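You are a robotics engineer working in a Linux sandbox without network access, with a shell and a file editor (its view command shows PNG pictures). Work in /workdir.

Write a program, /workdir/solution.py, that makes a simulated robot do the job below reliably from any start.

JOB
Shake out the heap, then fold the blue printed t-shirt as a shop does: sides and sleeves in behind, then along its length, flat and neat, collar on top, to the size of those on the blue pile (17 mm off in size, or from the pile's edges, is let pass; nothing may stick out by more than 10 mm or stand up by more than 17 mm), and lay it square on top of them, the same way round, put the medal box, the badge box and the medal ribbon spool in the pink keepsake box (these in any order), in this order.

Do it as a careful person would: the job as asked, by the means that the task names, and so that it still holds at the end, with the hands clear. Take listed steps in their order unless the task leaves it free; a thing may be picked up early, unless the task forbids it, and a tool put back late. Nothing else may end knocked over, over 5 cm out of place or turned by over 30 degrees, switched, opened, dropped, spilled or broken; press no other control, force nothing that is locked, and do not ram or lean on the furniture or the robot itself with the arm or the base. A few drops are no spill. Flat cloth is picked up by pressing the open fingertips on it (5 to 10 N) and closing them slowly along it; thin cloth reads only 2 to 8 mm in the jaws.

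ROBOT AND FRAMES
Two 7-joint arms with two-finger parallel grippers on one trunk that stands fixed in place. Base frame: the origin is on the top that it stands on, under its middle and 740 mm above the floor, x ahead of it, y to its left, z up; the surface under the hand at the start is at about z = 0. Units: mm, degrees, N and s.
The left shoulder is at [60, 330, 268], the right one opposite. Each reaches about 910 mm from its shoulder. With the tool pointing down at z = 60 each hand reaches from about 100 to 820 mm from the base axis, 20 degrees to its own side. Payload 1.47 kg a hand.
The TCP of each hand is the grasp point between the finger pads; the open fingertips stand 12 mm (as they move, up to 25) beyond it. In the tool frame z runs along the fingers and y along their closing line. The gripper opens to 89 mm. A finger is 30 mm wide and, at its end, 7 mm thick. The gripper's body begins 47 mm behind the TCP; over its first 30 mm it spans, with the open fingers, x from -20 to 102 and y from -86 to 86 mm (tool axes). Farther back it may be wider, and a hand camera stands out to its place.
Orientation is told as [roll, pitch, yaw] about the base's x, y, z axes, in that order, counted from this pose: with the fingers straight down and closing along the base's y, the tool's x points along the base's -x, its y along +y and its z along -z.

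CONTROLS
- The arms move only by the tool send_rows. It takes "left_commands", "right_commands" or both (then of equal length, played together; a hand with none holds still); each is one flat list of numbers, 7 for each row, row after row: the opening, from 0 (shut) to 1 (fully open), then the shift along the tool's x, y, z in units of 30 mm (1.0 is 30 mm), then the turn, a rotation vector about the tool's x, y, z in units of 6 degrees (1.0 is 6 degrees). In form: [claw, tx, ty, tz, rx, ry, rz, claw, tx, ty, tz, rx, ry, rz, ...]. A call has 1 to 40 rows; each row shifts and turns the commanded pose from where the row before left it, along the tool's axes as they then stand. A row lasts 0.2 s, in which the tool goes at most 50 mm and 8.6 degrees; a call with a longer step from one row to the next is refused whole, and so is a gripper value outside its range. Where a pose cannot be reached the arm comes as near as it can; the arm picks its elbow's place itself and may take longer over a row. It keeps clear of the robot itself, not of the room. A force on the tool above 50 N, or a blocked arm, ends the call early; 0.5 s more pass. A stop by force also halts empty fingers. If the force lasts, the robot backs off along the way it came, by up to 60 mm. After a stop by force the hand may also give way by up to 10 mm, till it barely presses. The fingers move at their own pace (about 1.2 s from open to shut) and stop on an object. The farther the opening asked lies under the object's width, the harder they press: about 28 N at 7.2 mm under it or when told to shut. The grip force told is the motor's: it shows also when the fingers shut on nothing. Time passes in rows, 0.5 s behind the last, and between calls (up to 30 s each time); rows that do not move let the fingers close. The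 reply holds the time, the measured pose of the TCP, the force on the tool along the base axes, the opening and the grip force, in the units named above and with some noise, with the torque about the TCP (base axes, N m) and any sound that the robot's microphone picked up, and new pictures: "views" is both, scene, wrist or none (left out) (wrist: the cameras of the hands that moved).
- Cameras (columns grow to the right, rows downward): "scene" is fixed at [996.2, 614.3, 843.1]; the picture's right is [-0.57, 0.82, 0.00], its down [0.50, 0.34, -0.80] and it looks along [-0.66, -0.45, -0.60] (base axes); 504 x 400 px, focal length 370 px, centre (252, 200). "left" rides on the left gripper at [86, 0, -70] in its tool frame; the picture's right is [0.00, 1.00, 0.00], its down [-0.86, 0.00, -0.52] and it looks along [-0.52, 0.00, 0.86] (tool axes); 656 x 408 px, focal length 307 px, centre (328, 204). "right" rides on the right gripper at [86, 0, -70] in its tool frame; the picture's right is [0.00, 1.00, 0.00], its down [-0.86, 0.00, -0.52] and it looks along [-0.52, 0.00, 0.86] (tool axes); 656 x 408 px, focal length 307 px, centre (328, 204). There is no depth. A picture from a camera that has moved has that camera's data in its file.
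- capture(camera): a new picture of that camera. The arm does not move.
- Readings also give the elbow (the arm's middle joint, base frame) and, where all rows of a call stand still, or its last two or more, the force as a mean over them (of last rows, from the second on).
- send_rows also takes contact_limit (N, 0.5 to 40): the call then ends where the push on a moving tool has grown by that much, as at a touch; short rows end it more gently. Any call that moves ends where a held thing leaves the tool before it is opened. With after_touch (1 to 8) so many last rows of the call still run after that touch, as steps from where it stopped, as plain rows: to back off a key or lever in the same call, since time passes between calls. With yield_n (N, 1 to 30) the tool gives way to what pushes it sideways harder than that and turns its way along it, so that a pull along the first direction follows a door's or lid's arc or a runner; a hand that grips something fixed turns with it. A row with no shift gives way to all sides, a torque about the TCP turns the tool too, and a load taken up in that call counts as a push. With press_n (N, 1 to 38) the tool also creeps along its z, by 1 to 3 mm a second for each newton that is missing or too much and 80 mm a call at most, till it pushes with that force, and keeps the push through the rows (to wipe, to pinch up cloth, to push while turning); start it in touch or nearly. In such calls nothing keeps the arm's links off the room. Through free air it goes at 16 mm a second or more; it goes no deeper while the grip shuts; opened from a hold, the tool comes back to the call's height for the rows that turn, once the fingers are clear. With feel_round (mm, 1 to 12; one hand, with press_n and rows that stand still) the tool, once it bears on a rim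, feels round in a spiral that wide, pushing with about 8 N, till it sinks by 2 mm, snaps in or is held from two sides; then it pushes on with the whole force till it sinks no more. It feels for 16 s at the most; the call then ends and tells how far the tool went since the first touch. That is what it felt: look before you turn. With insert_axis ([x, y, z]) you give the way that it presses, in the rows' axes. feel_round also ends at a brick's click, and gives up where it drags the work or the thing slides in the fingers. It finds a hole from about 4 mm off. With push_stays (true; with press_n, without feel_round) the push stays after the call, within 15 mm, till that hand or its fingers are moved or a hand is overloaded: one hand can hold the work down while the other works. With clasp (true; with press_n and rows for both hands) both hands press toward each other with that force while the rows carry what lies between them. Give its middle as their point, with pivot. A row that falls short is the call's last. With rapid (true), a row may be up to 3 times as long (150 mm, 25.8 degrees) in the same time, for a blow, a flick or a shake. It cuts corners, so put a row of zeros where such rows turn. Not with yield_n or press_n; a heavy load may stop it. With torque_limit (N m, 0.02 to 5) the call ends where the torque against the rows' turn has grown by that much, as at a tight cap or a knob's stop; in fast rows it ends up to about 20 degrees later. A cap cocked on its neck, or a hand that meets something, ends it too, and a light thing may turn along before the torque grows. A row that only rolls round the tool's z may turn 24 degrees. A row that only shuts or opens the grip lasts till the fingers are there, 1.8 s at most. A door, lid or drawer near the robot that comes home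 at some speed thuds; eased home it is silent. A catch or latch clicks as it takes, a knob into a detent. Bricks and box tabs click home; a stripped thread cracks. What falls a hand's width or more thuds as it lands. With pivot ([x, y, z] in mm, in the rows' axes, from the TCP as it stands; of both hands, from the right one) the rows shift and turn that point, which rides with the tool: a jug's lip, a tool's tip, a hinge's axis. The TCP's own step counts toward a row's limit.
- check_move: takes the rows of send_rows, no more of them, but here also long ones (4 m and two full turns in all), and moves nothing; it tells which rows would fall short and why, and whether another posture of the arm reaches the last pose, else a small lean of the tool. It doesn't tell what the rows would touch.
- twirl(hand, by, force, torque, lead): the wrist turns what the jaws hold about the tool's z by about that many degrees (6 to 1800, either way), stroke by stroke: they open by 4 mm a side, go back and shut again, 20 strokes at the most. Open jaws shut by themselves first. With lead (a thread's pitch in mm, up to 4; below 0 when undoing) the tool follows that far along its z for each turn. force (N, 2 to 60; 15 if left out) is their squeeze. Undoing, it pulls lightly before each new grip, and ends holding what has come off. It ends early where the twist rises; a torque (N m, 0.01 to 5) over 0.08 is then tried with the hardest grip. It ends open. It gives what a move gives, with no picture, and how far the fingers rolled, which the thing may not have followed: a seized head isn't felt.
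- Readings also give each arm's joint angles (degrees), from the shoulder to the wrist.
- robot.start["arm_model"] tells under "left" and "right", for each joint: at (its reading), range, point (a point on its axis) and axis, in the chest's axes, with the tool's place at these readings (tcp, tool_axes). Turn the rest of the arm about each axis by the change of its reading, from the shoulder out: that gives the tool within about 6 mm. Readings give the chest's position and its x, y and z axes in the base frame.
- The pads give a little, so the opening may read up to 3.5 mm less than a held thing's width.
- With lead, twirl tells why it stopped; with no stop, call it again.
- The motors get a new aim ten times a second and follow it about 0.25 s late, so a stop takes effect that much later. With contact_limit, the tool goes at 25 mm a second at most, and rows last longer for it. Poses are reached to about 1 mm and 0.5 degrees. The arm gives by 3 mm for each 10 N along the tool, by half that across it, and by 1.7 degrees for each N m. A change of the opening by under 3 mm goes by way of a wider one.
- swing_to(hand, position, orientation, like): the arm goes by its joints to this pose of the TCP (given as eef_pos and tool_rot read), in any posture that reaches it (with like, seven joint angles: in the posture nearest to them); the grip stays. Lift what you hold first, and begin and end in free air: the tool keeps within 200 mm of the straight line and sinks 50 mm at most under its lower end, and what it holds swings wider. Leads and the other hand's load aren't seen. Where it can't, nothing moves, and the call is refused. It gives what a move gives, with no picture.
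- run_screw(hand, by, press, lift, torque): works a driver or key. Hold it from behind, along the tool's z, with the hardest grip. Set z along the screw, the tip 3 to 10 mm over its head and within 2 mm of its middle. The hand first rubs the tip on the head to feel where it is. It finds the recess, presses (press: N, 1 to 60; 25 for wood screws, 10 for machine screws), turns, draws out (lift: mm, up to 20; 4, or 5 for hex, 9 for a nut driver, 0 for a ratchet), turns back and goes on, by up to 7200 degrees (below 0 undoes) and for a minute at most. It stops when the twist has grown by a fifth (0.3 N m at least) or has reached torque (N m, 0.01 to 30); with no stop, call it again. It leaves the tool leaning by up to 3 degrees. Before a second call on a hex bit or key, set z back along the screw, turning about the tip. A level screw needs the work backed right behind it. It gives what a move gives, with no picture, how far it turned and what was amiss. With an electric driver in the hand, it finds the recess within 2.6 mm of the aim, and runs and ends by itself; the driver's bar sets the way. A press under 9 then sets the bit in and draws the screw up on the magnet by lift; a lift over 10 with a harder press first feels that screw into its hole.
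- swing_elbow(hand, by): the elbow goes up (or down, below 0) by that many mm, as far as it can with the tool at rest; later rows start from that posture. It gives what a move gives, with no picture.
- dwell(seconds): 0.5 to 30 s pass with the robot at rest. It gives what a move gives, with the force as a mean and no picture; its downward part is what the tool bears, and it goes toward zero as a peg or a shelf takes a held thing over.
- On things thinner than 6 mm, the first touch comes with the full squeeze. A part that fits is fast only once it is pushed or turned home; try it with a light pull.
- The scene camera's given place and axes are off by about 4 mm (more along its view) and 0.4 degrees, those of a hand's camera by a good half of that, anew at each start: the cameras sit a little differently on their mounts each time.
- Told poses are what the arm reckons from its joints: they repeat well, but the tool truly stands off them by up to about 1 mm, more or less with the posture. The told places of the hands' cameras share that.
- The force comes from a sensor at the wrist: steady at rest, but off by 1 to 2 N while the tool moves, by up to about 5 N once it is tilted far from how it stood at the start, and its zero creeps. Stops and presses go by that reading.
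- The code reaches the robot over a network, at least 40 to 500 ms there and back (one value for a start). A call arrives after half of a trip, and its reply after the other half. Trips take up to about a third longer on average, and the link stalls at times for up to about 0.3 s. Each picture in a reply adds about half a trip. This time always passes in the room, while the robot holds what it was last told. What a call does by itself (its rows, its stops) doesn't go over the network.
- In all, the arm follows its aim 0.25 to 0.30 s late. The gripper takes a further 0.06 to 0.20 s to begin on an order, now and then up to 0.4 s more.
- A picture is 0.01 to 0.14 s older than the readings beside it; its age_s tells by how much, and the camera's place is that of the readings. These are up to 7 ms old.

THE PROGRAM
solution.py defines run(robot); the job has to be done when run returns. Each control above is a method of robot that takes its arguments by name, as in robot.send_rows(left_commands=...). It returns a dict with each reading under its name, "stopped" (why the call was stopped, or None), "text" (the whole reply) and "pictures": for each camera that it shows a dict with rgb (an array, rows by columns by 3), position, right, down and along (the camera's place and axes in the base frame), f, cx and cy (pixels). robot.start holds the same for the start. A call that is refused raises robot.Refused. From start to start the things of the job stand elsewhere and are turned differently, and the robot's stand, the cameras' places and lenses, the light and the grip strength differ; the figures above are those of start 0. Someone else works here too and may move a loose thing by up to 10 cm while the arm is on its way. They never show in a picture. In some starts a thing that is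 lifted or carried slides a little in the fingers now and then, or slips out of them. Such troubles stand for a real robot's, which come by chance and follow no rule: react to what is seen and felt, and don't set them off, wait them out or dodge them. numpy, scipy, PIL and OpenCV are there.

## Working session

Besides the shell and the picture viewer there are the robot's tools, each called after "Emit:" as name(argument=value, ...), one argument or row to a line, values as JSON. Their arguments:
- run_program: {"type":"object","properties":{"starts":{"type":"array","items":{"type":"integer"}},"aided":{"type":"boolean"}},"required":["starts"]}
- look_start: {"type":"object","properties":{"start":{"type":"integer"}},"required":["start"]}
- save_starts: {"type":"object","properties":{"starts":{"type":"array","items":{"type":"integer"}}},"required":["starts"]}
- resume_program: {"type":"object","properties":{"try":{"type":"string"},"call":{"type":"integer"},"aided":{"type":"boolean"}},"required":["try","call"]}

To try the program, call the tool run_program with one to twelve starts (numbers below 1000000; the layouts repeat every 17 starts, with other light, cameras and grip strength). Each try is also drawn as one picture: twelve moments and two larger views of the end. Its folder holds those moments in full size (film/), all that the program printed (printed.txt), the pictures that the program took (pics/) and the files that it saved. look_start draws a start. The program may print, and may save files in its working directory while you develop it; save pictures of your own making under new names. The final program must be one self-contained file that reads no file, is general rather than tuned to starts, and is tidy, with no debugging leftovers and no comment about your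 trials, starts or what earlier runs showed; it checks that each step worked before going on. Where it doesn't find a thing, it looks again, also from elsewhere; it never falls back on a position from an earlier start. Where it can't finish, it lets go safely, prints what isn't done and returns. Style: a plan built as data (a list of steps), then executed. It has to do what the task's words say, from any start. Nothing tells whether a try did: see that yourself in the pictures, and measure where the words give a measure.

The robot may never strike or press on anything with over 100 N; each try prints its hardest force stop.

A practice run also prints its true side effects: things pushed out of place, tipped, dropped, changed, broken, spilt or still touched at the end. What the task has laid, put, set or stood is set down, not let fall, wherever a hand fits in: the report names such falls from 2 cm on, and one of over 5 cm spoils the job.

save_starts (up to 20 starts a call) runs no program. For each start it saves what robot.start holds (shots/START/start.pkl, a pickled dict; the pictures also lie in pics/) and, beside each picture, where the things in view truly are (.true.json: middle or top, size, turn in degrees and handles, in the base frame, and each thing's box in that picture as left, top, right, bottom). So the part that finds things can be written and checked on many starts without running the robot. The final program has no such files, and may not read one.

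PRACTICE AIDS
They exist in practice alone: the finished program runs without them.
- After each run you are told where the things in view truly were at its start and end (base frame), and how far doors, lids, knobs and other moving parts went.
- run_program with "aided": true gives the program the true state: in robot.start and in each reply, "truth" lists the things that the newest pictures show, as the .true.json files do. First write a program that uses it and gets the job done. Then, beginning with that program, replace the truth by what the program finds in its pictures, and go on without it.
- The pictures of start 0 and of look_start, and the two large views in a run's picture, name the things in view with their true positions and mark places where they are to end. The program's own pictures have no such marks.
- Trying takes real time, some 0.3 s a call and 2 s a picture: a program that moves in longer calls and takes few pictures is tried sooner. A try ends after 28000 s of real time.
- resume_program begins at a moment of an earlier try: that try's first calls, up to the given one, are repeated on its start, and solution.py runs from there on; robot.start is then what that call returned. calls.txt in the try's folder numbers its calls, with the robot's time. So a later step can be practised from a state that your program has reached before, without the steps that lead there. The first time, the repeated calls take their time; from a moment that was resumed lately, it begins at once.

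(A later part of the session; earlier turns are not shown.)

```bash
cd /workdir && cat src/d_job.py src/f_fold.py
```

```text
# ---------------------------------------------------------------- the job

RIGHT_HALF = (170 - 500j, 700 + 120j)
LEFT_HALF = (280 + 200j, 720 + 680j)
TABLE = (60 - 470j, 700 + 620j)
KEEPSAKES = {                   # colour, size, place in the box (along, across), jaws close along the box
    "medal box": ("navy", (55, 40, 22), -42 - 12j, False),
    "badge box": ("yellow", (50, 36, 24), 42 - 12j, False),
    "medal ribbon spool": (None, (36, 36, 26), 33j, True),
}
PILE_SIZE, PILE_TOP = (229.0, 189.0), 50.0
PILE_OUTLINE = np.array([z for half in (-110 + 53j, -90 + 88j, 94 + 87j, 107 + 76j) for z in (half, np.conj(half))])
BOARD_SIZE, BOX_SIZE, BOX_FLOOR = (140, 130, 8), (170, 130, 45), 4.0
CARRY_Z = 70.0

PINCH_GAP, PINCH_Z, INSET = 35.0, 2.5, 18.0
LANE, HANG_Z, LAY_TOWARD, LAY_AWAY = 80.0, 450.0, (640.0, 240.0), (220.0, 610.0)
SHOULDER_GRIP, HEM_GRIP, WIDEST, ROUNDS = 90.0, 138 + 412j, 540.0, 14
FOLD_LINE, LENGTH_LINE, ARCH, FOLD_INSET, FOLD_LEAN = 97.0, 228.0, 0.8, 12.0, 30.0
GRIPS = RIM - INSET * RIM_NORMALS
ROOMY = np.abs(GRIPS[:, None] - RIM).min(1) > INSET - 2.5


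class Job:
    def __init__(self, robot):
        self.arms = Arms(robot)
        self.pile = self.board = self.box = self.lie = None
        self.draws, self.flipped = 0, True
        self.things = {}
        self.folded = []
        self.trusted = lambda at: at.real > 0
        self.chance = np.random.default_rng(1)

    # ------------------------------------------------------------ looking

    def overhead(self, hand, at, z=450.0):
        return Pose(at, z, 0.0, 24 + 0j, STROKE)

    def aside(self, hand):
        return reach(hand, complex(420, LANE + 330 * SIDE[hand]), 400.0, 0.0, STROKE)

    def views(self, places, z=450.0):
        goal = {hand: self.overhead(hand, at, z) for hand, at in places.items()}
        self.arms.move(*self.arms.route(goal), pace=BRISK, views="wrist")
        return dict(zip([name for name in self.arms.reply["pictures"] if name in HANDS], self.arms.pictures()))

    def survey(self):
        for left, right in ((470 + 400j, 470 - 230j), (520 + 480j, 520 - 300j), (430 + 330j, 430 - 150j)):
            pictures = self.views({"left": left, "right": right}, 430.0)
            self.pile = self.pile or self.find_pile(pictures["left"])
            self.board = self.board or find_block(pictures["right"], "laden wood", [BOARD_SIZE], RIGHT_HALF, tolerance=8)
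            self.box = self.box or find_block(pictures["right"], "pink", [BOX_SIZE], RIGHT_HALF)
            for name in KEEPSAKES:
                self.spot(name, pictures["right"])
            if self.pile and self.board and self.box:
                break
        if not (self.pile and self.box):
            raise Trouble("the pile or the keepsake box is not to be seen")

    def find_pile(self, picture):
        """The pile, with `way` pointing from the collar to the fold, which is the end that the print lies nearer to."""
        pile = find_block(picture, "shirt", [(*PILE_SIZE, 28)], LEFT_HALF, lambda at: 15.0, outline=PILE_OUTLINE)
        if pile is None:
            return None
        rgb = from_above(picture, balanced(picture), PILE_TOP)
        printed = GRID[(pile.distance(GRID) < -15) & (rgb[..., 0] > 0.7 * rgb[..., 2])]
        return pile._replace(way=pile.way * np.sign(((printed.mean() - pile.at) / pile.way).real)) if len(printed) else None

    def floor(self, at):
        if self.box and self.box.distance(at) < 0:
            return BOX_FLOOR
        return self.board.top if self.board and self.board.distance(at) < 0 else 0.0

    def spot(self, name, picture):
        colour, size, _, _ = KEEPSAKES[name]
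        if colour:
            shapes = [shape for shape in permutations(size) if shape[0] > shape[1]]
            thing = find_block(picture, colour, shapes, RIGHT_HALF, self.floor, tolerance=4.5)
        else:
            thing = find_disc(picture, size[0], size[2], RIGHT_HALF, self.floor)
        if thing:
            self.things[name] = thing
        return thing

    def look(self):
        pictures = self.views({hand: complex(410, LANE + 150 * SIDE[hand]) for hand in HANDS})
        return self.cloth(list(pictures.values()))

    def cloth(self, pictures):
        allowed = within(GRID, TABLE) & (self.pile.distance(GRID) > 10)
        for picture in pictures:
            allowed &= self.pile.distance(ground(picture, project(picture, xyz(GRID, 3.0)), PILE_TOP)) > 10
        return Cloth(pictures, allowed)

    def find_board(self):
        picture = self.views({"right": self.board.at - 30 if self.board else 450 - 160j}, 380.0)["right"]
        self.board = find_block(picture, "laden wood", [BOARD_SIZE], RIGHT_HALF) or self.board

    # ------------------------------------------------------------ keepsakes

    def search(self, name):
        for at in (440 - 230j, 360 - 330j, 520 - 120j, 540 - 330j):
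            picture = self.views({"right": at}, 380.0)["right"]
            seen = {other: self.spot(other, picture) for other in KEEPSAKES}
            if seen[name]:
                return seen[name]
        raise Trouble(f"the {name} is not to be seen")

    def grasp_for(self, name, thing):
        """The pose that takes the thing with the most room for the fingers, and the width that the jaws will meet."""
        if KEEPSAKES[name][0]:
            ways = [(1j * thing.way, thing.width, 0), (thing.way, thing.length, 12)]
        else:
            ways = [(turn(angle), thing.width, 0) for angle in range(0, 180, 30)]
        others = [other for key, other in self.things.items() if key != name]
        options = []
        for closing, width, extra in ways:
            fingers = thing.at + closing * np.outer([1, -1], width / 2 + np.array([24 - 15j, 24, 24 + 15j, 10 - 15j, 10 + 15j]))
            room = min([np.abs(self.box.distance(fingers)).min()] + [other.distance(fingers).min() for other in others])
            for cost, pose in stances("right", thing.at, thing.foot + 5, closing, min(STROKE, width + 24)):
                options.append((cost + extra + 6 * max(0, 6 - room), pose, width))
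        if not options:
            raise Trouble(f"the {name} is out of reach")
        return min(options, key=lambda option: option[0])[1:]

    def take(self, name):
        """Picks a keepsake up. Returns the pose in which it was gripped and the thing as it stood."""
        arms, thing = self.arms, self.things.get(name) or self.search(name)
        for _ in range(5):
            grasp, width = self.grasp_for(name, thing)
            arms.move(*arms.route({"right": grasp.but(z=140.0, gap=STROKE)}), {"right": grasp.but(z=100.0, gap=STROKE)},
                      pace=BRISK, views="wrist")
            before, thing = thing, self.spot(name, arms.pictures()[0])
            if thing and abs(thing.at - before.at) < 12:
                break
            thing = thing or self.search(name)
        else:
            raise Trouble(f"the {name} does not stay where it is seen")
        grasp, width = self.grasp_for(name, thing)
        arms.move({"right": grasp.but(z=80.0)}, {"right": grasp.but(z=thing.top + 10)})
        if arms.move({"right": grasp}, contact_limit=8):
            raise Trouble(f"a finger came down on something beside the {name}")
        arms.move({"right": grasp.but(gap=0.0)}, {"right": grasp.but(z=grasp.z + 6, gap=0.0)})
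        if abs(arms.width("right") + 1.5 - width) > 6:
            raise Trouble(f"the {name} is not well in the jaws")
        return grasp, thing

    def set_down(self, name, grasp, thing, at, closing, floor):
        arms = self.arms
        pitch = (grasp.lean / turn(grasp.spin)).real
        spins = [spin for spin in wrap(heading(closing) + 90, 180) + np.array([-180, 0, 180]) if twist("right", at, spin) < WRIST_TURN]
        spin = min(spins, key=lambda spin: overreach("right", at, 20, pitch * turn(spin)) + 0.05 * abs(spin - grasp.spin))
        goal = Pose(at, floor + grasp.z - thing.foot, spin, pitch * turn(spin), 0.0)
        arms.move({"right": grasp.but(z=CARRY_Z, gap=0.0)}, {"right": goal.but(z=CARRY_Z)}, {"right": goal.but(z=goal.z + 22)})
        width = arms.width("right")
        if width < 10:
            raise Trouble(f"the {name} has left the jaws")
        arms.move({"right": goal.but(z=goal.z - 3)}, pace=Pace(3, 8), contact_limit=4)
        free = arms.now["right"].but(gap=min(STROKE, width + 16))
        arms.move({"right": free}, {"right": free.but(z=100.0)}, {"right": free.but(z=110.0, gap=STROKE)}, {"rows": 4}, views="wrist")
        return self.spot(name, arms.pictures()[0])

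    def release_keepsake(self):
        """Lowers whatever the right hand may hold till it rests, and frees the hand."""
        arms = self.arms
        if arms.now["right"].gap == 0 and arms.width("right") > 10:
            arms.move({"right": arms.now["right"].but(z=2.0)}, pace=Pace(4, 8), contact_limit=4)
        free = arms.now["right"].but(gap=min(STROKE, arms.width("right") + 16))
        arms.move({"right": free}, {"right": free.but(z=max(free.z, 110.0))})

    def bring(self, name, destination, arrived):
        for _ in range(5):
            try:
                grasp, thing = self.take(name)
                thing = self.set_down(name, grasp, thing, *destination()) or self.search(name)
            except Trouble as trouble:
                print(f"{name}: {trouble}")
                self.release_keepsake()
                thing = self.search(name)
            if arrived(thing):
                return
        raise Trouble(f"the {name} would not be moved")

    def set_aside(self, name):
        """Stands a keepsake where the shirt will not sweep over it."""
        def free_place():
            places = (np.arange(300, 660, 10)[:, None] + 1j * np.arange(-410, -190, 10)).ravel()
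            room = np.min([self.box.distance(places) - 58, np.abs(places - SHOULDER["right"]) - NEAREST]
                          + [self.board.distance(places) - 36 for _ in [0] if self.board]
                          + [np.abs(places - other.at) - 70 for key, other in self.things.items() if key != name], 0)
            return places[np.argmin(places.imag + 0.3 * places.real - 20 * np.minimum(room, 0))], 1j, 0.0

        self.bring(name, free_place, lambda thing: thing.at.imag < -185 and self.floor(thing.at) == 0)

    def put_in_box(self, name):
        _, _, slot, lengthwise = KEEPSAKES[name]

        def its_place():
            way = self.box.way * np.sign(self.box.way.real + self.box.way.imag)
            return self.box.at + way * slot, way if lengthwise else 1j * way, BOX_FLOOR

        self.find_box()
        self.bring(name, its_place, lambda thing: self.box.distance(thing.corners()).max() < 3)

    def find_box(self):
        for offset in (-30, -90 + 60j, 20 + 100j):
            picture = self.views({"right": self.box.at + offset}, 300.0)["right"]
            box = find_block(picture, "pink", [BOX_SIZE], RIGHT_HALF)
            if box:
                self.box = box
                return
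        raise Trouble("the keepsake box is not to be seen")

    # ------------------------------------------------------------ folding

    def relook(self):
        cloth = self.look()
        self.lie = cloth.follow(self.lie, (np.abs(RIM.real) < 85) | ~np.isin(np.sign(RIM.real), self.folded))
        return cloth

    def arch(self, spots, inward, line, end_z):
        """Legs that carry pinched cloth over a fold line, which goes through the place `line`."""
        legs = []
        for angle in np.linspace(0, np.pi, 9)[1:]:
            leg = {}
            for hand, pose in spots.items():
                radius = ((line - pose.at) / inward).real
                z = max(pose.z + 12, ARCH * radius * np.sin(angle) + end_z * angle / np.pi)
                leg[hand] = reach(hand, pose.at + inward * radius * (1 - np.cos(angle)), z, pose.spin, 0.0,
                                  pose.lean - inward * FOLD_LEAN * angle / np.pi)
            legs.append(leg)
        return legs

    def fold_over(self, spots, inward, line, end_z):
        arms = self.arms
        self.pinch(spots, shift=inward, lift=12.0)
        arms.move(*self.arch({hand: pose.but(at=pose.at + inward * pose.gap / 2) for hand, pose in spots.items()}, inward, line, end_z),
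                  pace=Pace(30, 8), views=DEVVIEWS)
        if not all(self.holds(hand) for hand in spots):
            raise Trouble("the cloth slipped from a hand")
        arms.move({**arms.shifted(spots, 6 * inward, gap=20.0), "rows": 3}, arms.shifted(spots, 30 * inward, 10, gap=20.0),
                  arms.shifted(spots, 50 * inward, 80, gap=20.0), views=DEVVIEWS)

    def fold_side(self, side):
        cloth, lie = self.relook(), self.lie
        inward, line = -side * lie.way, lie.place(side * FOLD_LINE)
        spots = self.side_hold(cloth, lie, side, (18.0, 8.0), lambda spots: self.arch(spots, inward, line, 14.0))
        self.fold_over(spots, inward, line, 14.0)
        self.folded.append(side)

    def fold_sides(self):
        left = 1 if self.lie.way.imag > 0 else -1
        for side in (left, -left):
            self.fold_side(side)

    def fold_length(self):
        cloth, lie = self.relook(), self.lie
        hem = cloth.hem(lie)
        inward = -1j * lie.way
        across = lie.way * np.sign(lie.way.imag)
        spots = {}
        for hand in HANDS:
            ways = self.pinch_poses(hand, lie.place(complex(0, hem - 12)) + 64 * SIDE[hand] * across, inward, 0)
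            pose = min((way for _, way in ways), key=lambda way: abs(way.spin - 90 * SIDE[hand]))
            spots[hand] = pose.but(lean=-SIDE[hand] * 6 * across, z=pose.z + 1)
        self.fold_over(spots, inward, lie.place(1j * LENGTH_LINE), 24.0)

    def packet(self):
        """The folded shirt as a block, with `way` pointing from the collar to the fold."""
        cloth = self.look()
        (x, y), (a, b), angle = cv2.minAreaRect(np.float32(xy(cloth.line)))
        way, length, width = max(((turn(angle + 90 * k), (a, b)[k % 2], (b, a)[k % 2]) for k in range(4)),
                                 key=lambda option: (option[0] / (1j * self.lie.way)).real)
        return Block(complex(x, y), way, length, width, 0.0, 20.0)

    def stack(self):
        arms, packet, pile = self.arms, self.packet(), self.pile
        ways = self.pinch_poses("left", packet.at + packet.way * (packet.length / 2 - FOLD_INSET), packet.way, 0, 50.0)
        spot = min((way for _, way in ways), key=lambda way: abs(way.spin - 90))
        spin = wrap(spot.spin + heading(-pile.way / packet.way))
        self.pinch({"left": spot}, lift=30.0)
        near, far = pile.at - pile.way * pile.length / 2, pile.at + pile.way * (pile.length / 2 - 10)
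        hang = PILE_TOP + packet.length
        arms.move({"left": reach("left", spot.at - 60 * packet.way, 150.0, spot.spin)},
                  {"left": reach("left", packet.at - 60 * packet.way, hang + 60, spot.spin)}, pace=Pace(35, 8))
        arms.move({"left": reach("left", near - 20 * pile.way, hang + 60, spin)}, {"left": reach("left", near - 20 * pile.way, hang + 5, spin)},
                  {"rows": 3}, views=DEVVIEWS)
        legs = [{"left": reach("left", near + (far - near) * share, PILE_TOP + 14 + (packet.length - 14) * rise, spin)}
                for share, rise in ((0.1, 0.9), (0.4, 0.68), (0.7, 0.38), (0.92, 0.08), (1, 0))]
        arms.move(*legs, pace=Pace(25, 8), views=DEVVIEWS)
        self.let_go(["left"], pile.way)
        self.views({"left": pile.at - 30}, 380.0)
```

```bash
cd /workdir && cat src/e_open.py src/z_dev.py dev/e8.py; cat dev/e7.py
```

```text
    # ------------------------------------------------------------ handling cloth

    def pinch_poses(self, hand, at, closing, slack=30, gap=PINCH_GAP, surface=None, pitch=0.0):
        """(cost, pose) for the ways to pinch here with both fingertips on the same level surface."""
        ways = []
        for cost, pose in stances(hand, at, PINCH_Z, closing, gap, slack, pitch):
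            sweep = at + turn(pose.spin) * (np.array([-16, 0, 16])[:, None] + 1j * (gap / 2 + 9) * np.array([-1, 0, 1])).ravel()
            floors = {self.floor(z) for z in sweep} if surface is None else {surface}
            solids = [self.box, *self.things.values()] + [self.pile] * (surface is None)
            if len(floors) == 1 and within(sweep, TABLE).all() and min(solid.distance(sweep).min() for solid in solids) > 18:
                ways.append((cost, pose.but(z=floors.pop() + PINCH_Z + 13 * np.sin(np.radians(abs(pose.lean))))))
        return ways

    def approach(self, spots, idle=True):
        others = {hand: self.aside(hand) for hand in HANDS if idle and hand not in spots}
        near = {hand: pose.but(z=pose.z + 45) for hand, pose in spots.items()}
        for up in (150, 90):
            legs = self.arms.route({**{hand: pose.but(z=pose.z + up) for hand, pose in spots.items()}, **others}) + [near]
            if self.arms.apart(legs, 10.0):
                break
        return legs

    def pinch(self, spots, idle=True, shift=None, lift=50.0):
        """Presses the fingertips on the cloth and shuts them. With `shift` one finger stands and the other comes to it."""
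        arms = self.arms
        arms.move(*self.approach(spots, idle), {**spots, "pace": SLOW}, pace=BRISK)
        legs = []
        if shift:
            spots = {hand: pose.but(at=pose.at + shift * pose.gap / 2, gap=3.0) for hand, pose in spots.items()}
            legs = [{**spots, "rows": 4}]
        shut = {hand: pose.but(gap=0.0) for hand, pose in spots.items()}
        arms.move(*legs, shut, {hand: pose.but(z=pose.z + lift) for hand, pose in shut.items()}, pace=Pace(30, 8))
        if not all(self.holds(hand) for hand in spots):
            raise Trouble("the fingers shut on nothing")

    def holds(self, hand):
        return self.arms.now[hand].gap == 0 and self.arms.width(hand) > 0.8

    def let_go(self, hands, onward):
        """Opens the fingers while they go on the way the cloth was drawn, so that its edge falls forward."""
        arms = self.arms
        arms.move({**arms.shifted(hands, 16 * onward, gap=PINCH_GAP), "rows": 3}, arms.shifted(hands, 34 * onward, 8, gap=PINCH_GAP),
                  arms.shifted(hands, 44 * onward, 80, gap=PINCH_GAP))

    def put_down(self):
        """Lays down whatever cloth the hands still hold, and frees them."""
        arms = self.arms
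        holding = [hand for hand in HANDS if self.holds(hand)]
        try:
            empty = {hand: self.aside(hand) for hand in HANDS if hand not in holding}
            if empty:
                arms.move(*arms.route(empty), pace=BRISK)
            if holding and max(arms.now[hand].z for hand in holding) > 120:
                middle = np.mean([arms.now[hand].at for hand in holding])
                arms.move(*[{hand: reach(hand, complex(x, LANE) + arms.now[hand].at - middle, z, arms.now[hand].spin)
                             for hand in holding} for x, z in ((500, 400.0), (320, 40.0))])
        except Trouble as trouble:
            print(f"laying the shirt down: {trouble}")
        if holding:
            arms.move(arms.shifted(holding, gap=PINCH_GAP), arms.shifted(holding, up=90, gap=PINCH_GAP))
        self.trusted = lambda at: at.real > 0

    def shake(self, hands, depth=80.0):
        top, low = self.arms.shifted(hands), self.arms.shifted(hands, up=-depth)
        return [{**leg, "pace": SHAKE} for leg in (low, top, low, top, top)]

    # ------------------------------------------------------------ opening the shirt out

    def pair(self, spots, middle, swing, span, z):
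        """Both hands `span` apart about `middle`, turned by `swing` degrees from how they took hold."""
        across = unit(spots["left"].at - spots["right"].at) * turn(swing)
        return {hand: reach(hand, middle + SIDE[hand] * across * span / 2, z, spots[hand].spin + swing) for hand in HANDS}

    def lift_legs(self, spots):
        left, right = spots["left"].at, spots["right"].at
        swing, middle = wrap(90 - heading(left - right)), (left + right) / 2
        goal = complex(np.clip(middle.real, 400, 470), LANE - 30)
        shares = np.linspace(0, 1, 3 + int(abs(swing) / 30))[1:]
        return swing, goal, [self.pair(spots, middle + (goal - middle) * share, swing * share, abs(left - right) - 8,
                                       150 + (HANG_Z - 150) * share) for share in shares]

    def lay_legs(self, spots, swing, span, lay):
        """The way down onto the table. `lay` is its direction, 1 or -1 along x, and the lane that it keeps to."""
        first, last = LAY_AWAY if lay.real > 0 else LAY_TOWARD
        last -= lay.real * 0.1 * max(0, span - 400)
        lane = min(lay.imag, 285 - span / 2)
        return [self.pair(spots, complex(first + (last - first) * share, lane), swing, span, z)
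                for share, z in ((0, HANG_Z - 20), (0.45, 215.0), (0.85, 45.0), (1, 14.0))]

    def hold_for(self, left, right, lay):
        """Poses in which the hands can pinch at these places, lift the cloth and lay it out; None if there are none."""
        across = 1j * unit(left - right)
        ways = [self.pinch_poses(hand, at, across, 45) for hand, at in zip(HANDS, (left, right))]
        options = sorted(((a + b, {"left": p, "right": q}) for a, p in ways[0][:5] for b, q in ways[1][:5]), key=lambda o: o[0])
        tries = 0
        for _, spots in options:
            if clearance(spots) < 10:
                continue
            swing, _, legs = self.lift_legs(spots)
            legs += self.lay_legs(spots, swing, abs(left - right), lay)
            if any(twist(hand, pose.at, pose.spin) > WRIST_TURN or clearance(leg) < 10 for leg in legs for hand, pose in leg.items()):
                continue
            if self.arms.can(self.approach(spots) + [spots] + legs):
                return spots
            tries += 1
            if tries == 2:
                break
        return None

    def spread(self, spots, lay, taut=False):
        """Lifts what both hands hold, draws it tight, shakes it and draws it down onto the table."""
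        arms = self.arms
        swing, middle, lift = self.lift_legs(spots)
        arms.move(*lift, pace=Pace(65, 12))
        span = abs(spots["left"].at - spots["right"].at) - 8
        if not taut:
            arms.move(self.pair(spots, middle, swing, min(WIDEST, span + 300), HANG_Z), pace=Pace(5, 8), contact_limit=2.5)
            span = abs(arms.now["left"].at - arms.now["right"].at) - 14
            arms.move(self.pair(spots, middle, swing, span, HANG_Z))
        arms.move(*self.shake(HANDS))
        if not all(self.holds(hand) for hand in HANDS):
            raise Trouble("the shirt slipped from a hand")
        arms.move(*self.lay_legs(spots, swing, span + 3, lay))
        end = arms.now["left"].at.real
        self.let_go(HANDS, lay.real)
        self.trusted = lambda at: (end - at.real) * lay.real > 45
        self.draws = 0

    def hang_by_tip(self, cloth):
        """Hangs the cloth from a tip and trails it out; the other hand then takes the far end, and both spread it."""
        arms = self.arms
        worth = cloth.sharpness() + 0.3 * self.trusted(cloth.line) + 0.1 * np.cos(heading(cloth.normals) / 57.3 - self.chance.uniform(0, 7))
        hand, spot = self.tip_pinch(cloth, worth, HANDS)
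        other, lane = OTHER[hand], LANE
        self.pinch({hand: spot})
        arms.move({hand: reach(hand, spot.at, 280.0, spot.spin)}, {hand: reach(hand, complex(520, lane), 560.0)}, pace=BRISK)
        arms.move(*self.shake([hand]), {hand: reach(hand, complex(600, lane), 540.0)}, {hand: reach(hand, complex(430, lane), 310.0)},
                  {hand: reach(hand, complex(230, lane), 60.0), other: self.overhead(other, complex(500, lane - 190 * SIDE[hand]), 380.0)},
                  pace=Pace(60, 12), views="wrist")
        if not self.holds(hand):
            raise Trouble("the shirt slipped from the hand")
        cloth = self.cloth([dict(zip([name for name in arms.reply["pictures"] if name in HANDS], arms.pictures()))[other]])
        worth = np.abs(cloth.line - arms.now[hand].at) / 100 + cloth.sharpness() - 9 * (cloth.line.real < 380)
        _, tail = self.tip_pinch(cloth, worth, [other], holder=hand)
        self.pinch({other: tail}, idle=False)
        spots = {hand: arms.now[hand], other: tail}
        swing = wrap(90 - heading(spots["left"].at - spots["right"].at))
        self.spread({side: pose.but(spin=-swing) for side, pose in spots.items()}, complex(-1, lane))

    def tip_pinch(self, cloth, worth, hands, holder=None):
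        """The hand and the pose for the worthiest point of the outline that can be pinched."""
        worth = worth.copy()
        for _ in range(12):
            tip = cloth.line[np.argmax(worth)]
            inward = cloth.inward(tip)
            at = tip + (INSET + 2) * inward
            for hand in sorted(hands, key=lambda hand: -SIDE[hand] * (at.imag - 40)):
                for _, pose in self.pinch_poses(hand, at, 1j * inward, 90)[:2]:
                    if abs(pose.lean) < 25 and self.arms.can(self.approach({hand: pose}, holder is None) + [{hand: pose}]):
                        return hand, pose
            worth[np.abs(cloth.line - tip) < 25] = -99
        raise Trouble("no tip of the shirt can be pinched")

    def grip_place(self, cloth, lie, k):
        """Where the k-th grip lies, going by the edge that is really seen there."""
        rim = lie.place(RIM[k])
        return lie.place(GRIPS[k]) + cloth.nearest(rim) - rim

    def pinchable(self, at):
        clear = np.min([solid.distance(at) for solid in (self.box, self.pile, *self.things.values())], 0) > 40
        return clear & within(at, TABLE) & (np.abs(self.board.distance(at)) > 22 if self.board else True)

    def lay_for(self, cloth, lie, left, right):
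        """The direction and the lane in which the shirt, held at these places, comes to lie print down."""
        laid = (lie.place(RIM) - (left + right) / 2) * unit(1j / (left - right))
        onward = np.sign(laid.real.mean()) * (1 if cloth.face_up(lie) else -1)
        laid = -np.conj(laid) if cloth.face_up(lie) else laid
        lanes = np.arange(100.0, 25.0, -5.0)
        room = [self.pile.distance(laid + complex((LAY_AWAY if onward > 0 else LAY_TOWARD)[1], lane)).min() for lane in lanes]
        return complex(onward, lanes[np.argmax(np.minimum(room, -15))])

    def hang_from(self, cloth, lie, places):
        """Spreads the shirt from these two places, if the hands can take them."""
        places = sorted(places, key=lambda at: -at.imag)
        for left, right in (places, places[::-1]):
            lay = self.lay_for(cloth, lie, left, right)
            spots = abs(wrap(heading(left - right) - 90)) < 110 and self.hold_for(left, right, lay)
            if spots:
                self.pinch(spots)
                self.spread(spots, lay, taut=lie.score > 420 or cloth.area > 105000)
                self.flipped = cloth.face_up(lie)
                return True
        return False

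    def by_hem(self, cloth, lie):
        free = cloth.bare(lie) & ROOMY & self.pinchable(lie.place(GRIPS)) & (RIM.imag > 395)
        costs = [np.abs(GRIPS - ideal) + 999 * ~free for ideal in (HEM_GRIP, -np.conj(HEM_GRIP))]
        return (cloth.bare(lie)[HEM].mean() > 0.5 and max(cost.min() for cost in costs) < 70
                and self.hang_from(cloth, lie, [self.grip_place(cloth, lie, np.argmin(cost)) for cost in costs]))

    def by_shoulders(self, cloth, lie):
        own, inside, places = lie.own(cloth.line), cloth.line - INSET * cloth.normals, []
        for side, end in zip((1, -1), cloth.neck(lie) or ()):
            slope = np.abs(heading(side * (own.real - end.real) + 1j * (own.imag - end.imag)) - 30)
            costs = np.abs(np.abs(own - end) - SHOULDER_GRIP + slope) + 999 * ((slope > 40) | ~self.pinchable(inside))
            places += [inside[np.argmin(costs)]] if costs.min() < 35 else []
        return len(places) == 2 and self.hang_from(cloth, lie, places)

    def by_end(self, cloth, lie):
        """Takes the hem's corners or the shoulders, if they lie open; rather the end that was not held last."""
        ways = (self.by_hem, self.by_shoulders) if self.trusted(lie.place(420j)) else (self.by_shoulders, self.by_hem)
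        return any(way(cloth, lie) for way in ways)

    def by_edge(self, cloth, lie):
        """Takes two points of the open edge from which the shirt will hang with the least of it doubled."""
        k = np.flatnonzero(cloth.bare(lie) & ROOMY & self.trusted(lie.place(RIM)) & self.pinchable(lie.place(GRIPS)))
        a, b = (k[index] for index in np.triu_indices(len(k), 1))
        span, along = np.abs(GRIPS[b] - GRIPS[a]), unit(GRIPS[b] - GRIPS[a])
        corners = ((CORNERS - GRIPS[a, None]) / along[:, None]).imag
        doubled = np.minimum(corners.max(1, initial=0), -corners.min(1, initial=0))
        worth = (0.8 * np.minimum(span, 330) - doubled - 0.3 * np.abs(wrap(heading(lie.way * along) - 90, 180))
                 + self.chance.uniform(0, 12, len(a)) - 999 * (span < 150))
        for _ in range(10):
            if len(worth) == 0 or worth.max() < 30:
                break
            best = np.argmax(worth)
            if self.hang_from(cloth, lie, [self.grip_place(cloth, lie, k) for k in (a[best], b[best])]):
                return True
            worth[(np.abs(GRIPS[a] - GRIPS[a[best]]) < 20) & (np.abs(GRIPS[b] - GRIPS[b[best]]) < 20)] = -999
        return False

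    def side_hold(self, cloth, lie, side, insets, legs_from):
        """Poses that pinch the sleeve and the hem's corner of one side, and from which `legs_from` them can be played."""
        ends = []
        for heights, inset in zip((sorted(range(115, 180, 15), key=lambda v: -cloth.extent(lie, side, v)), range(408, 320, -14)), insets):
            ends.append([lie.place(complex(side * (cloth.extent(lie, side, v) - inset), v)) for v in heights])
        outer = "left" if (side * lie.way).imag > 0 else "right"
        for far in (outer, OTHER[outer]):
            spots = {}
            for hand, places in zip((OTHER[far], far), sorted(ends, key=lambda places: places[0].real)):
                pitch = 18.0 if hand != far and far == outer else 0.0
                ways = [pose for at in places for _, pose in self.pinch_poses(hand, at, lie.way, 0, pitch=pitch) if abs(pose.spin) < 90]
                spots.update({hand: pose for pose in ways[:1]})
            if len(spots) == 2 and self.arms.can(self.approach(spots) + [spots] + legs_from(spots)):
                return spots
        raise Trouble("the shirt's side cannot be pinched")

    def draw_aside(self, cloth, lie, side, distance):
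        """Draws the shirt along the table by one side, which unrolls a sleeve that is tucked under on the other."""
        outward = side * lie.way

        def legs_from(spots):
            ways = np.arange(distance, 0, -5.0)[:, None] * outward
            ends = ways + [pose.at for pose in spots.values()]
            room = np.min([solid.distance(ends) for solid in (self.box, self.pile, *self.things.values())], (0, 2))
            way = ways[np.argmax(np.minimum(room, 52)), 0]
            return [{hand: moved(hand, pose, way * share, self.floor(pose.at + way) + z - pose.z)
                     for hand, pose in spots.items()} for share, z in ((0.15, 26.0), (0.85, 26.0), (1, 12.0))]

        spots = self.side_hold(cloth, lie, side, (24.0, INSET), legs_from)
        self.pinch(spots, lift=16.0)
        self.arms.move(*legs_from({hand: pose.but(gap=0.0) for hand, pose in spots.items()}), pace=Pace(25, 8))
        self.let_go(HANDS, 0.5 * outward)
        self.trusted = lambda at: at.real > 0
        self.draws += 1

    def body_flat(self, cloth, lie):
        neck = cloth.neck(lie)
        return (neck and cloth.hem(lie) - np.mean(neck).imag > (425 if self.flipped else 405) and cloth.area > 110000
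                and all(cloth.extent(lie, 1, v) + cloth.extent(lie, -1, v) > 275 for v in (250, 320, 390))
                and len(cloth.flaws(lie)[1]) < 120 and not cloth.face_up(lie) and abs(wrap(heading(lie.way) - 90, 180)) < 20)

    def unroll_sleeve(self, cloth, lie):
        """Draws the shirt aside if a sleeve is tucked in. Returns whether one was."""
        left = 1 if lie.way.imag > 0 else -1
        short = {side: SLEEVE_TIP.real - cloth.extent(lie, side, 135.0, 45.0) for side in (1, -1)}
        needed = {side: min(2 * short[side] + 15, 150.0) * (short[side] > 22) for side in short}
        grips = lie.place(left * (SLEEVE_TIP.real - 24) + np.array([125j, 408j - left * 92]))
        shifts = np.arange(-100.0, 200.0, 5.0)
        room = max(shift for shift in shifts[shifts <= 150 - lie.place(MIDDLE).imag]
                   if self.pile.distance(grips + 1j * shift).min() > 55 and (grips + 1j * shift).imag.max() < 330)
        if needed[left] or needed[-left] > max(room, 0) + 15:
            self.draw_aside(cloth, lie, -left, max(needed[left], needed[-left] - room))
        elif needed[-left]:
            self.draw_aside(cloth, lie, left, max(needed[-left], min(room, 90 - lie.place(MIDDLE).imag)))
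        return any(needed.values())

    def open_out(self, weak=5):
        """Shakes the heap out till the shirt lies flat and print down, its length toward the robot."""
        self.find_board()
        for _ in range(ROUNDS):
            try:
                cloth = self.look()
                lie = (cloth.lies(self.trusted) or [None])[0]
                if lie and self.body_flat(cloth, lie):
                    if self.draws >= 3 or not self.unroll_sleeve(cloth, lie):
                        self.lie = lie
                        return
                    continue
                weak = 0 if lie and lie.score > 380 else weak + 1
                if not (lie and lie.score > 230 and weak < 5 and (self.by_end(cloth, lie) or self.by_edge(cloth, lie))):
                    weak = 1
                    self.hang_by_tip(cloth)
            except Trouble as trouble:
                print(f"opening the shirt out: {trouble}")
                self.put_down()
        raise Trouble("the shirt would not lie flat")


# ======================= development wrapper (not part of the final program)
import os, time, traceback
T0 = time.time()
START = int(os.getcwd().split("start")[-1].split("_")[0])
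LOG = open("log.txt", "w")
TRUTH = {}
DEVVIEWS = 'both'


def I(v):
    v = np.array(v)
    if np.iscomplexobj(v):
        v = xy(v)
    return str(np.round(v).astype(int).tolist()).replace(" ", "")


def log(*a):
    LOG.write(" ".join(str(x) for x in a) + "\n"); LOG.flush()


print = log
log(time.ctime())


class Spy:
    def __init__(s, robot):
        s.r, s.start, s.Refused, s.n, s.t = robot, robot.start, robot.Refused, 0, 0

    def __getattr__(s, name):
        def call(**k):
            import sys
            f = sys._getframe(1); who = []
            while f and len(who) < 1:
                if f.f_code.co_name not in ("move", "can", "views", "wrapped", "<lambda>", "<genexpr>"): who.append(f"{f.f_code.co_name}:{f.f_lineno}")
                f = f.f_back
            r = getattr(s.r, name)(**k); s.n += 1
            if name == "check_move":
                log(f"  #{s.n} check {who[0]}", r["text"][:110].replace("\n", " / ")); return r
            for t in r.get("truth") or []:
                TRUTH[t["name"] + (str(int(t["centre"][2] > 28)) if t["name"].startswith("folded") else "")] = t
            s.t = r["time_s"]
            hs = [h for h in HANDS if h + "_commands" in k] or HANDS
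            log(f"  #{s.n} {who[0]} t{r['time_s']:.0f} w{time.time() - T0:.0f}", *(f"|{h[0]} {I(r[h+'_eef_pos'])} F{I(r[h+'_wrist_force'])} g{r[h+'_gripper_width']} e{int(r[h+'_elbow'][0])}" for h in hs),
                "STOP " + r["stopped"][:100] if r["stopped"] else "", *("!! " + l[:170] for l in r["text"].split("\n") if "reach" in l or "sound" in l))
            return r
        return call


def guarded(fn):
    def run(robot):
        global SPY
        SPY = Spy(robot)
        try:
            fn(SPY)
        except Exception:
            log(traceback.format_exc())
        log("END t", SPY.t, "wall", int(time.time() - T0))
    return run


SHOT = [0, None, None]


def draw(tag="", spots=()):
    n, cloth, lie = SHOT
    im = np.ascontiguousarray(np.clip(cloth.rgb * 150, 0, 255).astype(np.uint8))
    px = lambda z: (int(((z - ORIGIN) / CELL).imag + .5), int(((z - ORIGIN) / CELL).real + .5))
    if lie:
        for z, w in zip(lie.place(RIM), cloth.bare(lie)): cv2.circle(im, px(z), 0, (0, 255, 0) if w else (255, 0, 0), -1)
        tag += f" s{lie.score:.0f}{'U' if cloth.face_up(lie) else 'D'}"
    for h, p in spots:
        d = 1j * turn(p.spin) * p.gap / 2; cv2.line(im, px(p.at - d), px(p.at + d), (255, 255, 0) if h == "left" else (255, 0, 255), 2)
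    im = im[50:355, 120:450].copy(); cv2.putText(im, f"{START}.{n} #{SPY.n} {tag}", (3, 14), 0, .45, (255, 255, 0), 1)
    cv2.imwrite(f"top{n:02d}.png", im[..., ::-1])


def hook(cls, name, after=None, before=None):
    inner = getattr(cls, name)
    def wrapped(self, *a, **k):
        if before: before(self, *a, **k)
        r = inner(self, *a, **k)
        if after: after(self, r, *a, **k)
        return r
    setattr(cls, name, wrapped)


def _cloth(job, c, *a):
    SHOT[:] = SHOT[0] + 1, c, None; t = TRUTH.get("blue printed t-shirt")
    log(f"LOOK {SHOT[0]} call {SPY.n} area {c.area:.0f}", *([f"own {I(t['own_corners'])} neck {I(t['neck'])} top {t['top_z']} open {t['lies_open']}"] if t else [])); draw()


def _lies(c, r, *a, **k):
    if r:
        SHOT[2] = r[0]; m, b = c.flaws(r[0]); log("LIE", [(int(l.score), int(heading(l.way))) for l in r[:3]], I(r[0].origin), "up" if c.face_up(r[0]) else "down", "beyond", len(b), "neck", I(c.neck(r[0]) or 0), "hem", I(np.nan_to_num(c.hem(r[0]))), "ext", I([[c.extent(r[0], s, v) for s in (1, -1)] for v in (50, 130, 250, 320, 390)])); draw()


def _pinch(job, spots, *a, **k):
    import sys
    who = sys._getframe(2).f_code.co_name
    log("PINCH", who, *(f"{h[0]} {I(p.at)} z{p.z:.0f} spin {p.spin:.0f} lean {abs(p.lean):.0f}" + (f" own {I(SHOT[2].own(p.at))}" if SHOT[2] else "") for h, p in spots.items())); draw(who[:9], spots.items())


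hook(Cloth, "follow", lambda c, r, *a: _lies(c, [r])); hook(Job, "cloth", _cloth); hook(Cloth, "lies", _lies); hook(Job, "pinch", before=_pinch)

ROUNDS = 6
@guarded
def run(robot):
    job = Job(robot); job.survey()
    if START == 3:
        job.trusted = lambda at: at.real > 290
    job.open_out(); job.fold_sides(); job.fold_length(); job.stack()
    log(TRUTH.get("blue printed t-shirt"))
SHOULDER_GRIP = (100.0, 125.0, 150.0)[START % 3]
ROUNDS = 7
@guarded
def run(robot):
    job = Job(robot); job.survey()
    for n in KEEPSAKES:
        job.set_aside(n)
    job.open_out(); job.fold_sides(); job.fold_length(); job.stack()
    log(TRUTH.get("blue printed t-shirt"))
```

View /workdir/dev/v.png

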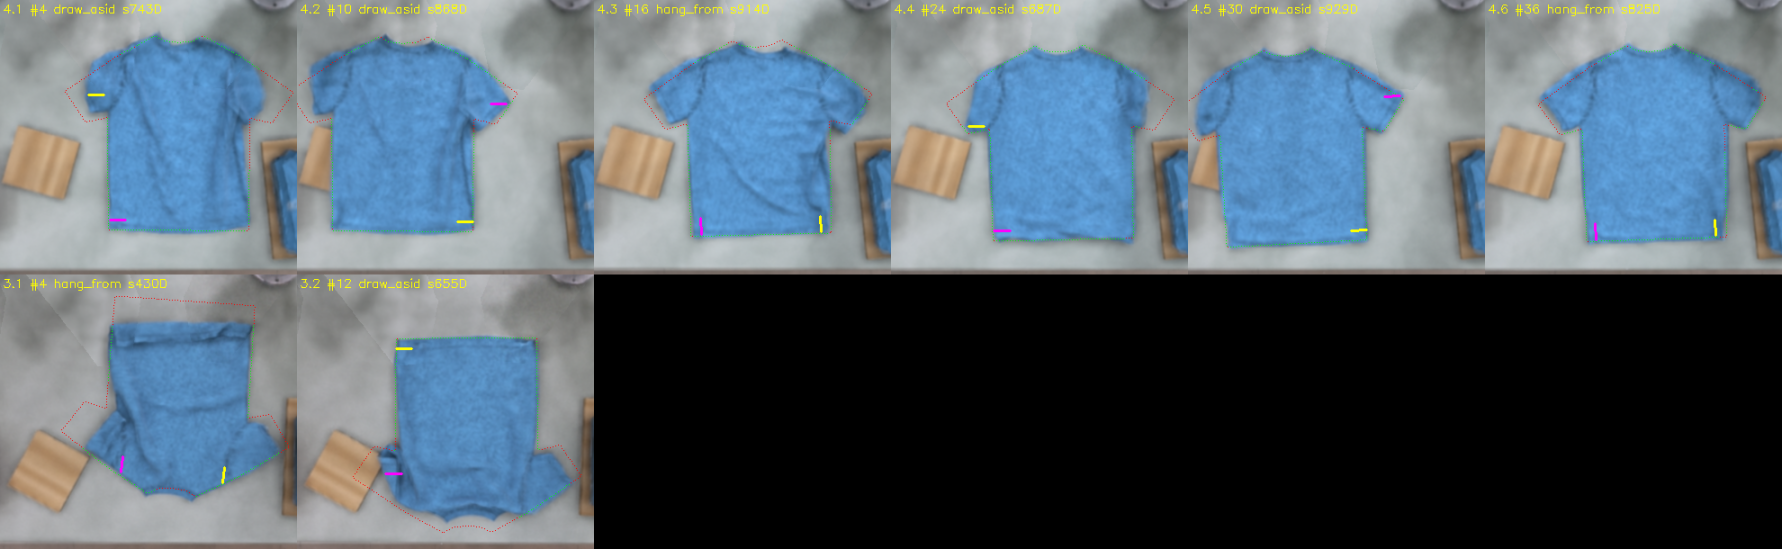

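```bash
cd /workdir && grep -v "^  #" runs/011_start4/log.txt | cut -c1-420; sed -n 1,3p runs/011_start4/calls.txt; sed -n 68,112p runs/011_start4/calls.txt | cut -c1-100; ls runs/011_start4/pics | head -40; cat dev/g.py dev/ld.py dev/pol.py; nproc; free -g
```

```text
Wed Dec 23 15:15:56 2026
LOOK 1 call 3 area 135964 own [[599,274,2],[606,-24,2],[284,-56,1],[321,290,3]] neck [201,111,2] top 36.0 open 0.89
LIE [(742, -90), (508, -84), (452, -98)] [181,118] down beyond 51 neck [[53,-4],[-46,2]] hem 436 ext [[191,157],[208,186],[157,147],[155,151],[152,156]]
PINCH draw_aside l [310,-67] z7 spin -0 lean 18 own [184,130] r [588,-19] z2 spin -0 lean 0 own [134,408]
LOOK 2 call 9 area 141968 own [[608,116,4],[604,-190,2],[278,-223,1],[321,188,13]] neck [206,-30,2] top 33.0 open 0.92
LIE [(868, -90), (527, -98), (218, 57)] [183,-44] down beyond 70 neck [[42,-4],[-65,8]] hem 434 ext [[195,169],[200,235],[155,155],[157,156],[156,158]]
PINCH draw_aside r [329,167] z7 spin -0 lean 18 own [-212,145] l [592,93] z2 spin -0 lean 0 own [-140,408]
LOOK 3 call 15 area 141368 own [[604,244,2],[624,-51,2],[287,-144,6],[321,315,3]] neck [219,97,2] top 26.0 open 0.93
LIE [(913, -88), (514, -96), (246, -106)] [191,80] down beyond 104 neck [[39,4],[-65,16]] hem 429 ext [[186,163],[225,242],[157,151],[155,157],[152,152]]
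PINCH hang_from l [597,223] z2 spin -89 lean 0 own [-133,409] r [602,-43] z2 spin -89 lean 0 own [133,408]
LOOK 4 call 23 area 137180 own [[635,258,2],[632,-28,2],[330,-53,1],[325,268,1]] neck [222,95,2] top 39.0 open 0.9
LIE [(686, -88), (452, -81), (421, -95)] [202,93] down beyond 0 neck [[54,1],[-50,3]] hem 429 ext [[175,170],[200,190],[161,159],[158,160],[154,158]]
PINCH draw_aside l [381,-91] z7 spin 1 lean 18 own [187,175] r [612,-34] z2 spin 1 lean 0 own [135,408]
LOOK 5 call 29 area 146784 own [[630,123,5],[635,-177,2],[342,-208,1],[305,191,9]] neck [226,-54,2] top 27.0 open 0.96
LIE [(928, -86), (496, -94), (421, -78)] [211,-61] down beyond 0 neck [[51,-6],[-56,-3]] hem 433 ext [[180,179],[205,250],[165,162],[164,158],[153,157]]
PINCH draw_aside r [314,173] z7 spin 3 lean 18 own [-229,115] l [611,99] z2 spin 3 lean 0 own [-139,408]
LOOK 6 call 35 area 149968 own [[624,249,2],[637,-46,2],[309,-146,4],[293,324,7]] neck [216,94,2] top 19.0 open 0.98
LIE [(825, -88), (539, -94), (447, -81)] [201,87] down beyond 136 neck [[49,-5],[-55,-1]] hem 434 ext [[188,186],[236,240],[162,166],[160,162],[155,154]]
PINCH hang_from l [605,231] z2 spin -88 lean 0 own [-131,408] r [614,-35] z2 spin -88 lean 0 own [136,409]
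Traceback (most recent call last):
  File "solution.py", line 1240, in run
    fn(SPY)
    ~~^^^^^
  File "solution.py", line 1297, in run
    job.open_out(); job.fold_sides(); job.fold_length(); job.stack()
    ~~~~~~~~~~~~^^
  File "solution.py", line 1104, in open_out
    raise Trouble("the shirt would not lie flat")
<run_path>.Trouble: the shirt would not lie flat

END t 316.6 wall 2115
1 3.1 s send_rows
2 6.4 s send_rows
3 7.9 s send_rows
68 185.4 s send_rows
69 187.6 s send_rows
70 190.1 s send_rows
71 191.9 s send_rows
72 194.0 s send_rows
73 196.4 s send_rows
74 197.5 s check_move
75 200.5 s send_rows
76 206.7 s send_rows
77 209.3 s send_rows
78 212.1 s send_rows
79 214.8 s send_rows
80 216.0 s check_move
81 218.8 s send_rows
82 224.9 s send_rows
83 227.2 s send_rows
84 229.3 s send_rows
85 231.9 s send_rows
86 233.1 s check_move
87 236.1 s send_rows
88 242.4 s send_rows
89 245.4 s send_rows
90 247.2 s send_rows
91 253.0 s send_rows
92 255.8 s send_rows
93 258.8 s send_rows
94 259.9 s check_move
95 263.7 s send_rows
96 266.5 s send_rows
97 268.7 s send_rows
98 270.9 s send_rows
99 274.7 s send_rows
100 275.7 s check_move
101 278.6 s send_rows
102 284.7 s send_rows
103 286.9 s send_rows
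104 289.1 s send_rows
105 292.3 s send_rows
106 293.6 s check_move
107 296.7 s send_rows
108 303.0 s send_rows
109 305.4 s send_rows
110 308.0 s send_rows
111 313.8 s send_rows
112 316.6 s send_rows
097_left.json
097_left.png
097_right.json
097_right.png
098_left.json
098_left.png
098_right.json
098_right.png
099_right.json
099_right.png
100_left.json
100_left.png
100_right.json
100_right.png
108_left.json
108_left.png
108_right.json
108_right.png
115_left.json
115_left.png
115_right.json
115_right.png
125_left.json
125_left.png
125_right.json
125_right.png
132_left.json
132_left.png
132_right.json
132_right.png
139_left.json
139_left.png
139_right.json
139_right.png
import sys,os,runpy; sys.path.insert(0,'/workdir/dev')
from ld import *
os.makedirs('/tmp/runs/x_start4',exist_ok=True); os.chdir('/tmp/runs/x_start4')
G=runpy.run_path('/workdir/solution.py'); G=G['Job'].__init__.__globals__
globals().update({k:v for k,v in G.items() if not k.startswith('__') and k!='print'})
import json,cv2,numpy as np,glob,sys
sys.path.insert(0,'/workdir/dev')
def pic(f):
    p={k:(np.array(v) if isinstance(v,list) else v) for k,v in json.load(open(f[:-4]+'.json')).items()}
    p['rgb']=cv2.imread(f)[...,::-1].copy(); return p
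def sheet(ims,cols,out='/workdir/dev/v.png',sc=1):
    H=max(i.shape[0] for i in ims);W=max(i.shape[1] for i in ims)
    c=np.zeros((H*((len(ims)+cols-1)//cols),W*cols,3),np.uint8)
    for k,i in enumerate(ims): c[k//cols*H:k//cols*H+i.shape[0],k%cols*W:k%cols*W+i.shape[1]]=i
    if sc!=1: c=cv2.resize(c,None,fx=sc,fy=sc,interpolation=cv2.INTER_AREA if sc<1 else cv2.INTER_CUBIC)
    cv2.imwrite(out,c[...,::-1])
def label(im,t):
    im=np.ascontiguousarray(im); cv2.putText(im,t,(3,16),0,0.55,(255,255,0),2); return im
"""offline: what the policy would do at each recorded overhead look.  usage: pol.py COLS SCALE run_start[:n,n] ..."""
import sys,os,re,glob,runpy,pickle,json; sys.path.insert(0,'/workdir/dev')
from ld import *
import mock
def looks(d):
    """[(look number, picture prefix)] of the two-camera overhead looks"""
    pre=[f[:-9] for f in sorted(glob.glob(d+'/pics/*_left.png')) if os.path.exists(f[:-9]+'_right.png')]
    pre=[p for p in pre if abs(json.load(open(p+'_left.json'))['position'][1]-json.load(open(p+'_right.json'))['position'][1]-300)<15 and json.load(open(p+'_left.json'))['position'][2]>500 and json.load(open(p+'_right.json'))['position'][2]>500 and not p.endswith('000')]
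    return pre
if __name__=='__main__':
  cols=int(sys.argv[1]); sc=float(sys.argv[2]); ims=[]
  for a in sys.argv[3:]:
    d,_,sel=a.partition(':'); n=int(d.split('start')[1].split('_')[0]); d='/workdir/runs/'+d
    os.makedirs(f'/tmp/runs/pol_start{n}',exist_ok=True); os.chdir(f'/tmp/runs/pol_start{n}')
    G=runpy.run_path('/workdir/solution.py'); G=G['Job'].__init__.__globals__
    P=lambda p:{h:pic(p+f'_{h}.png') for h in ('left','right')}
    mock.W=3; r=mock.R(n%17,[P(d+'/pics/001')]); G['SPY']=G['Spy'](r); job=G['Job'](G['SPY']); job.survey(); job.things={}
    class Done(Exception): pass
    def pinch(spots,*a,**k):
        f=sys._getframe(1); who=f.f_code.co_name; lay=f.f_locals.get('lay')
        if who=='hang_from': who=f.f_back.f_code.co_name+(' W' if lay.real>0 else ' T')+f'{lay.imag:.0f}'
        if who=='draw_aside': who=f"draw {f.f_locals['distance']:.0f}"
        G['draw'](who,spots.items()); raise Done
    job.pinch=pinch; job.find_board=lambda:None
    for k,p in enumerate(looks(d)):
        if k==0 and not sel or sel and str(k) not in sel.split(','): continue
        r.pics=[P(p)]; job.trusted=(lambda at:at.real>285) if not os.environ.get('ALL') else (lambda at:at.real>0); job.draws=0; G['ROUNDS']=1; G['SHOT'][0]=k-1
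        src=job.open_out
        try: job.open_out(weak=0); G['draw']('READY')
        except Done: pass
        except G['Trouble']: G['draw']('TROUBLE')
        ims.append(cv2.imread('top%02d.png'%k)[...,::-1])
  sheet(ims,cols,sc=sc)
2
               total        used        free      shared  buff/cache   available
Mem:               3           0           3           0           0           3
Swap:              0           0           0
```

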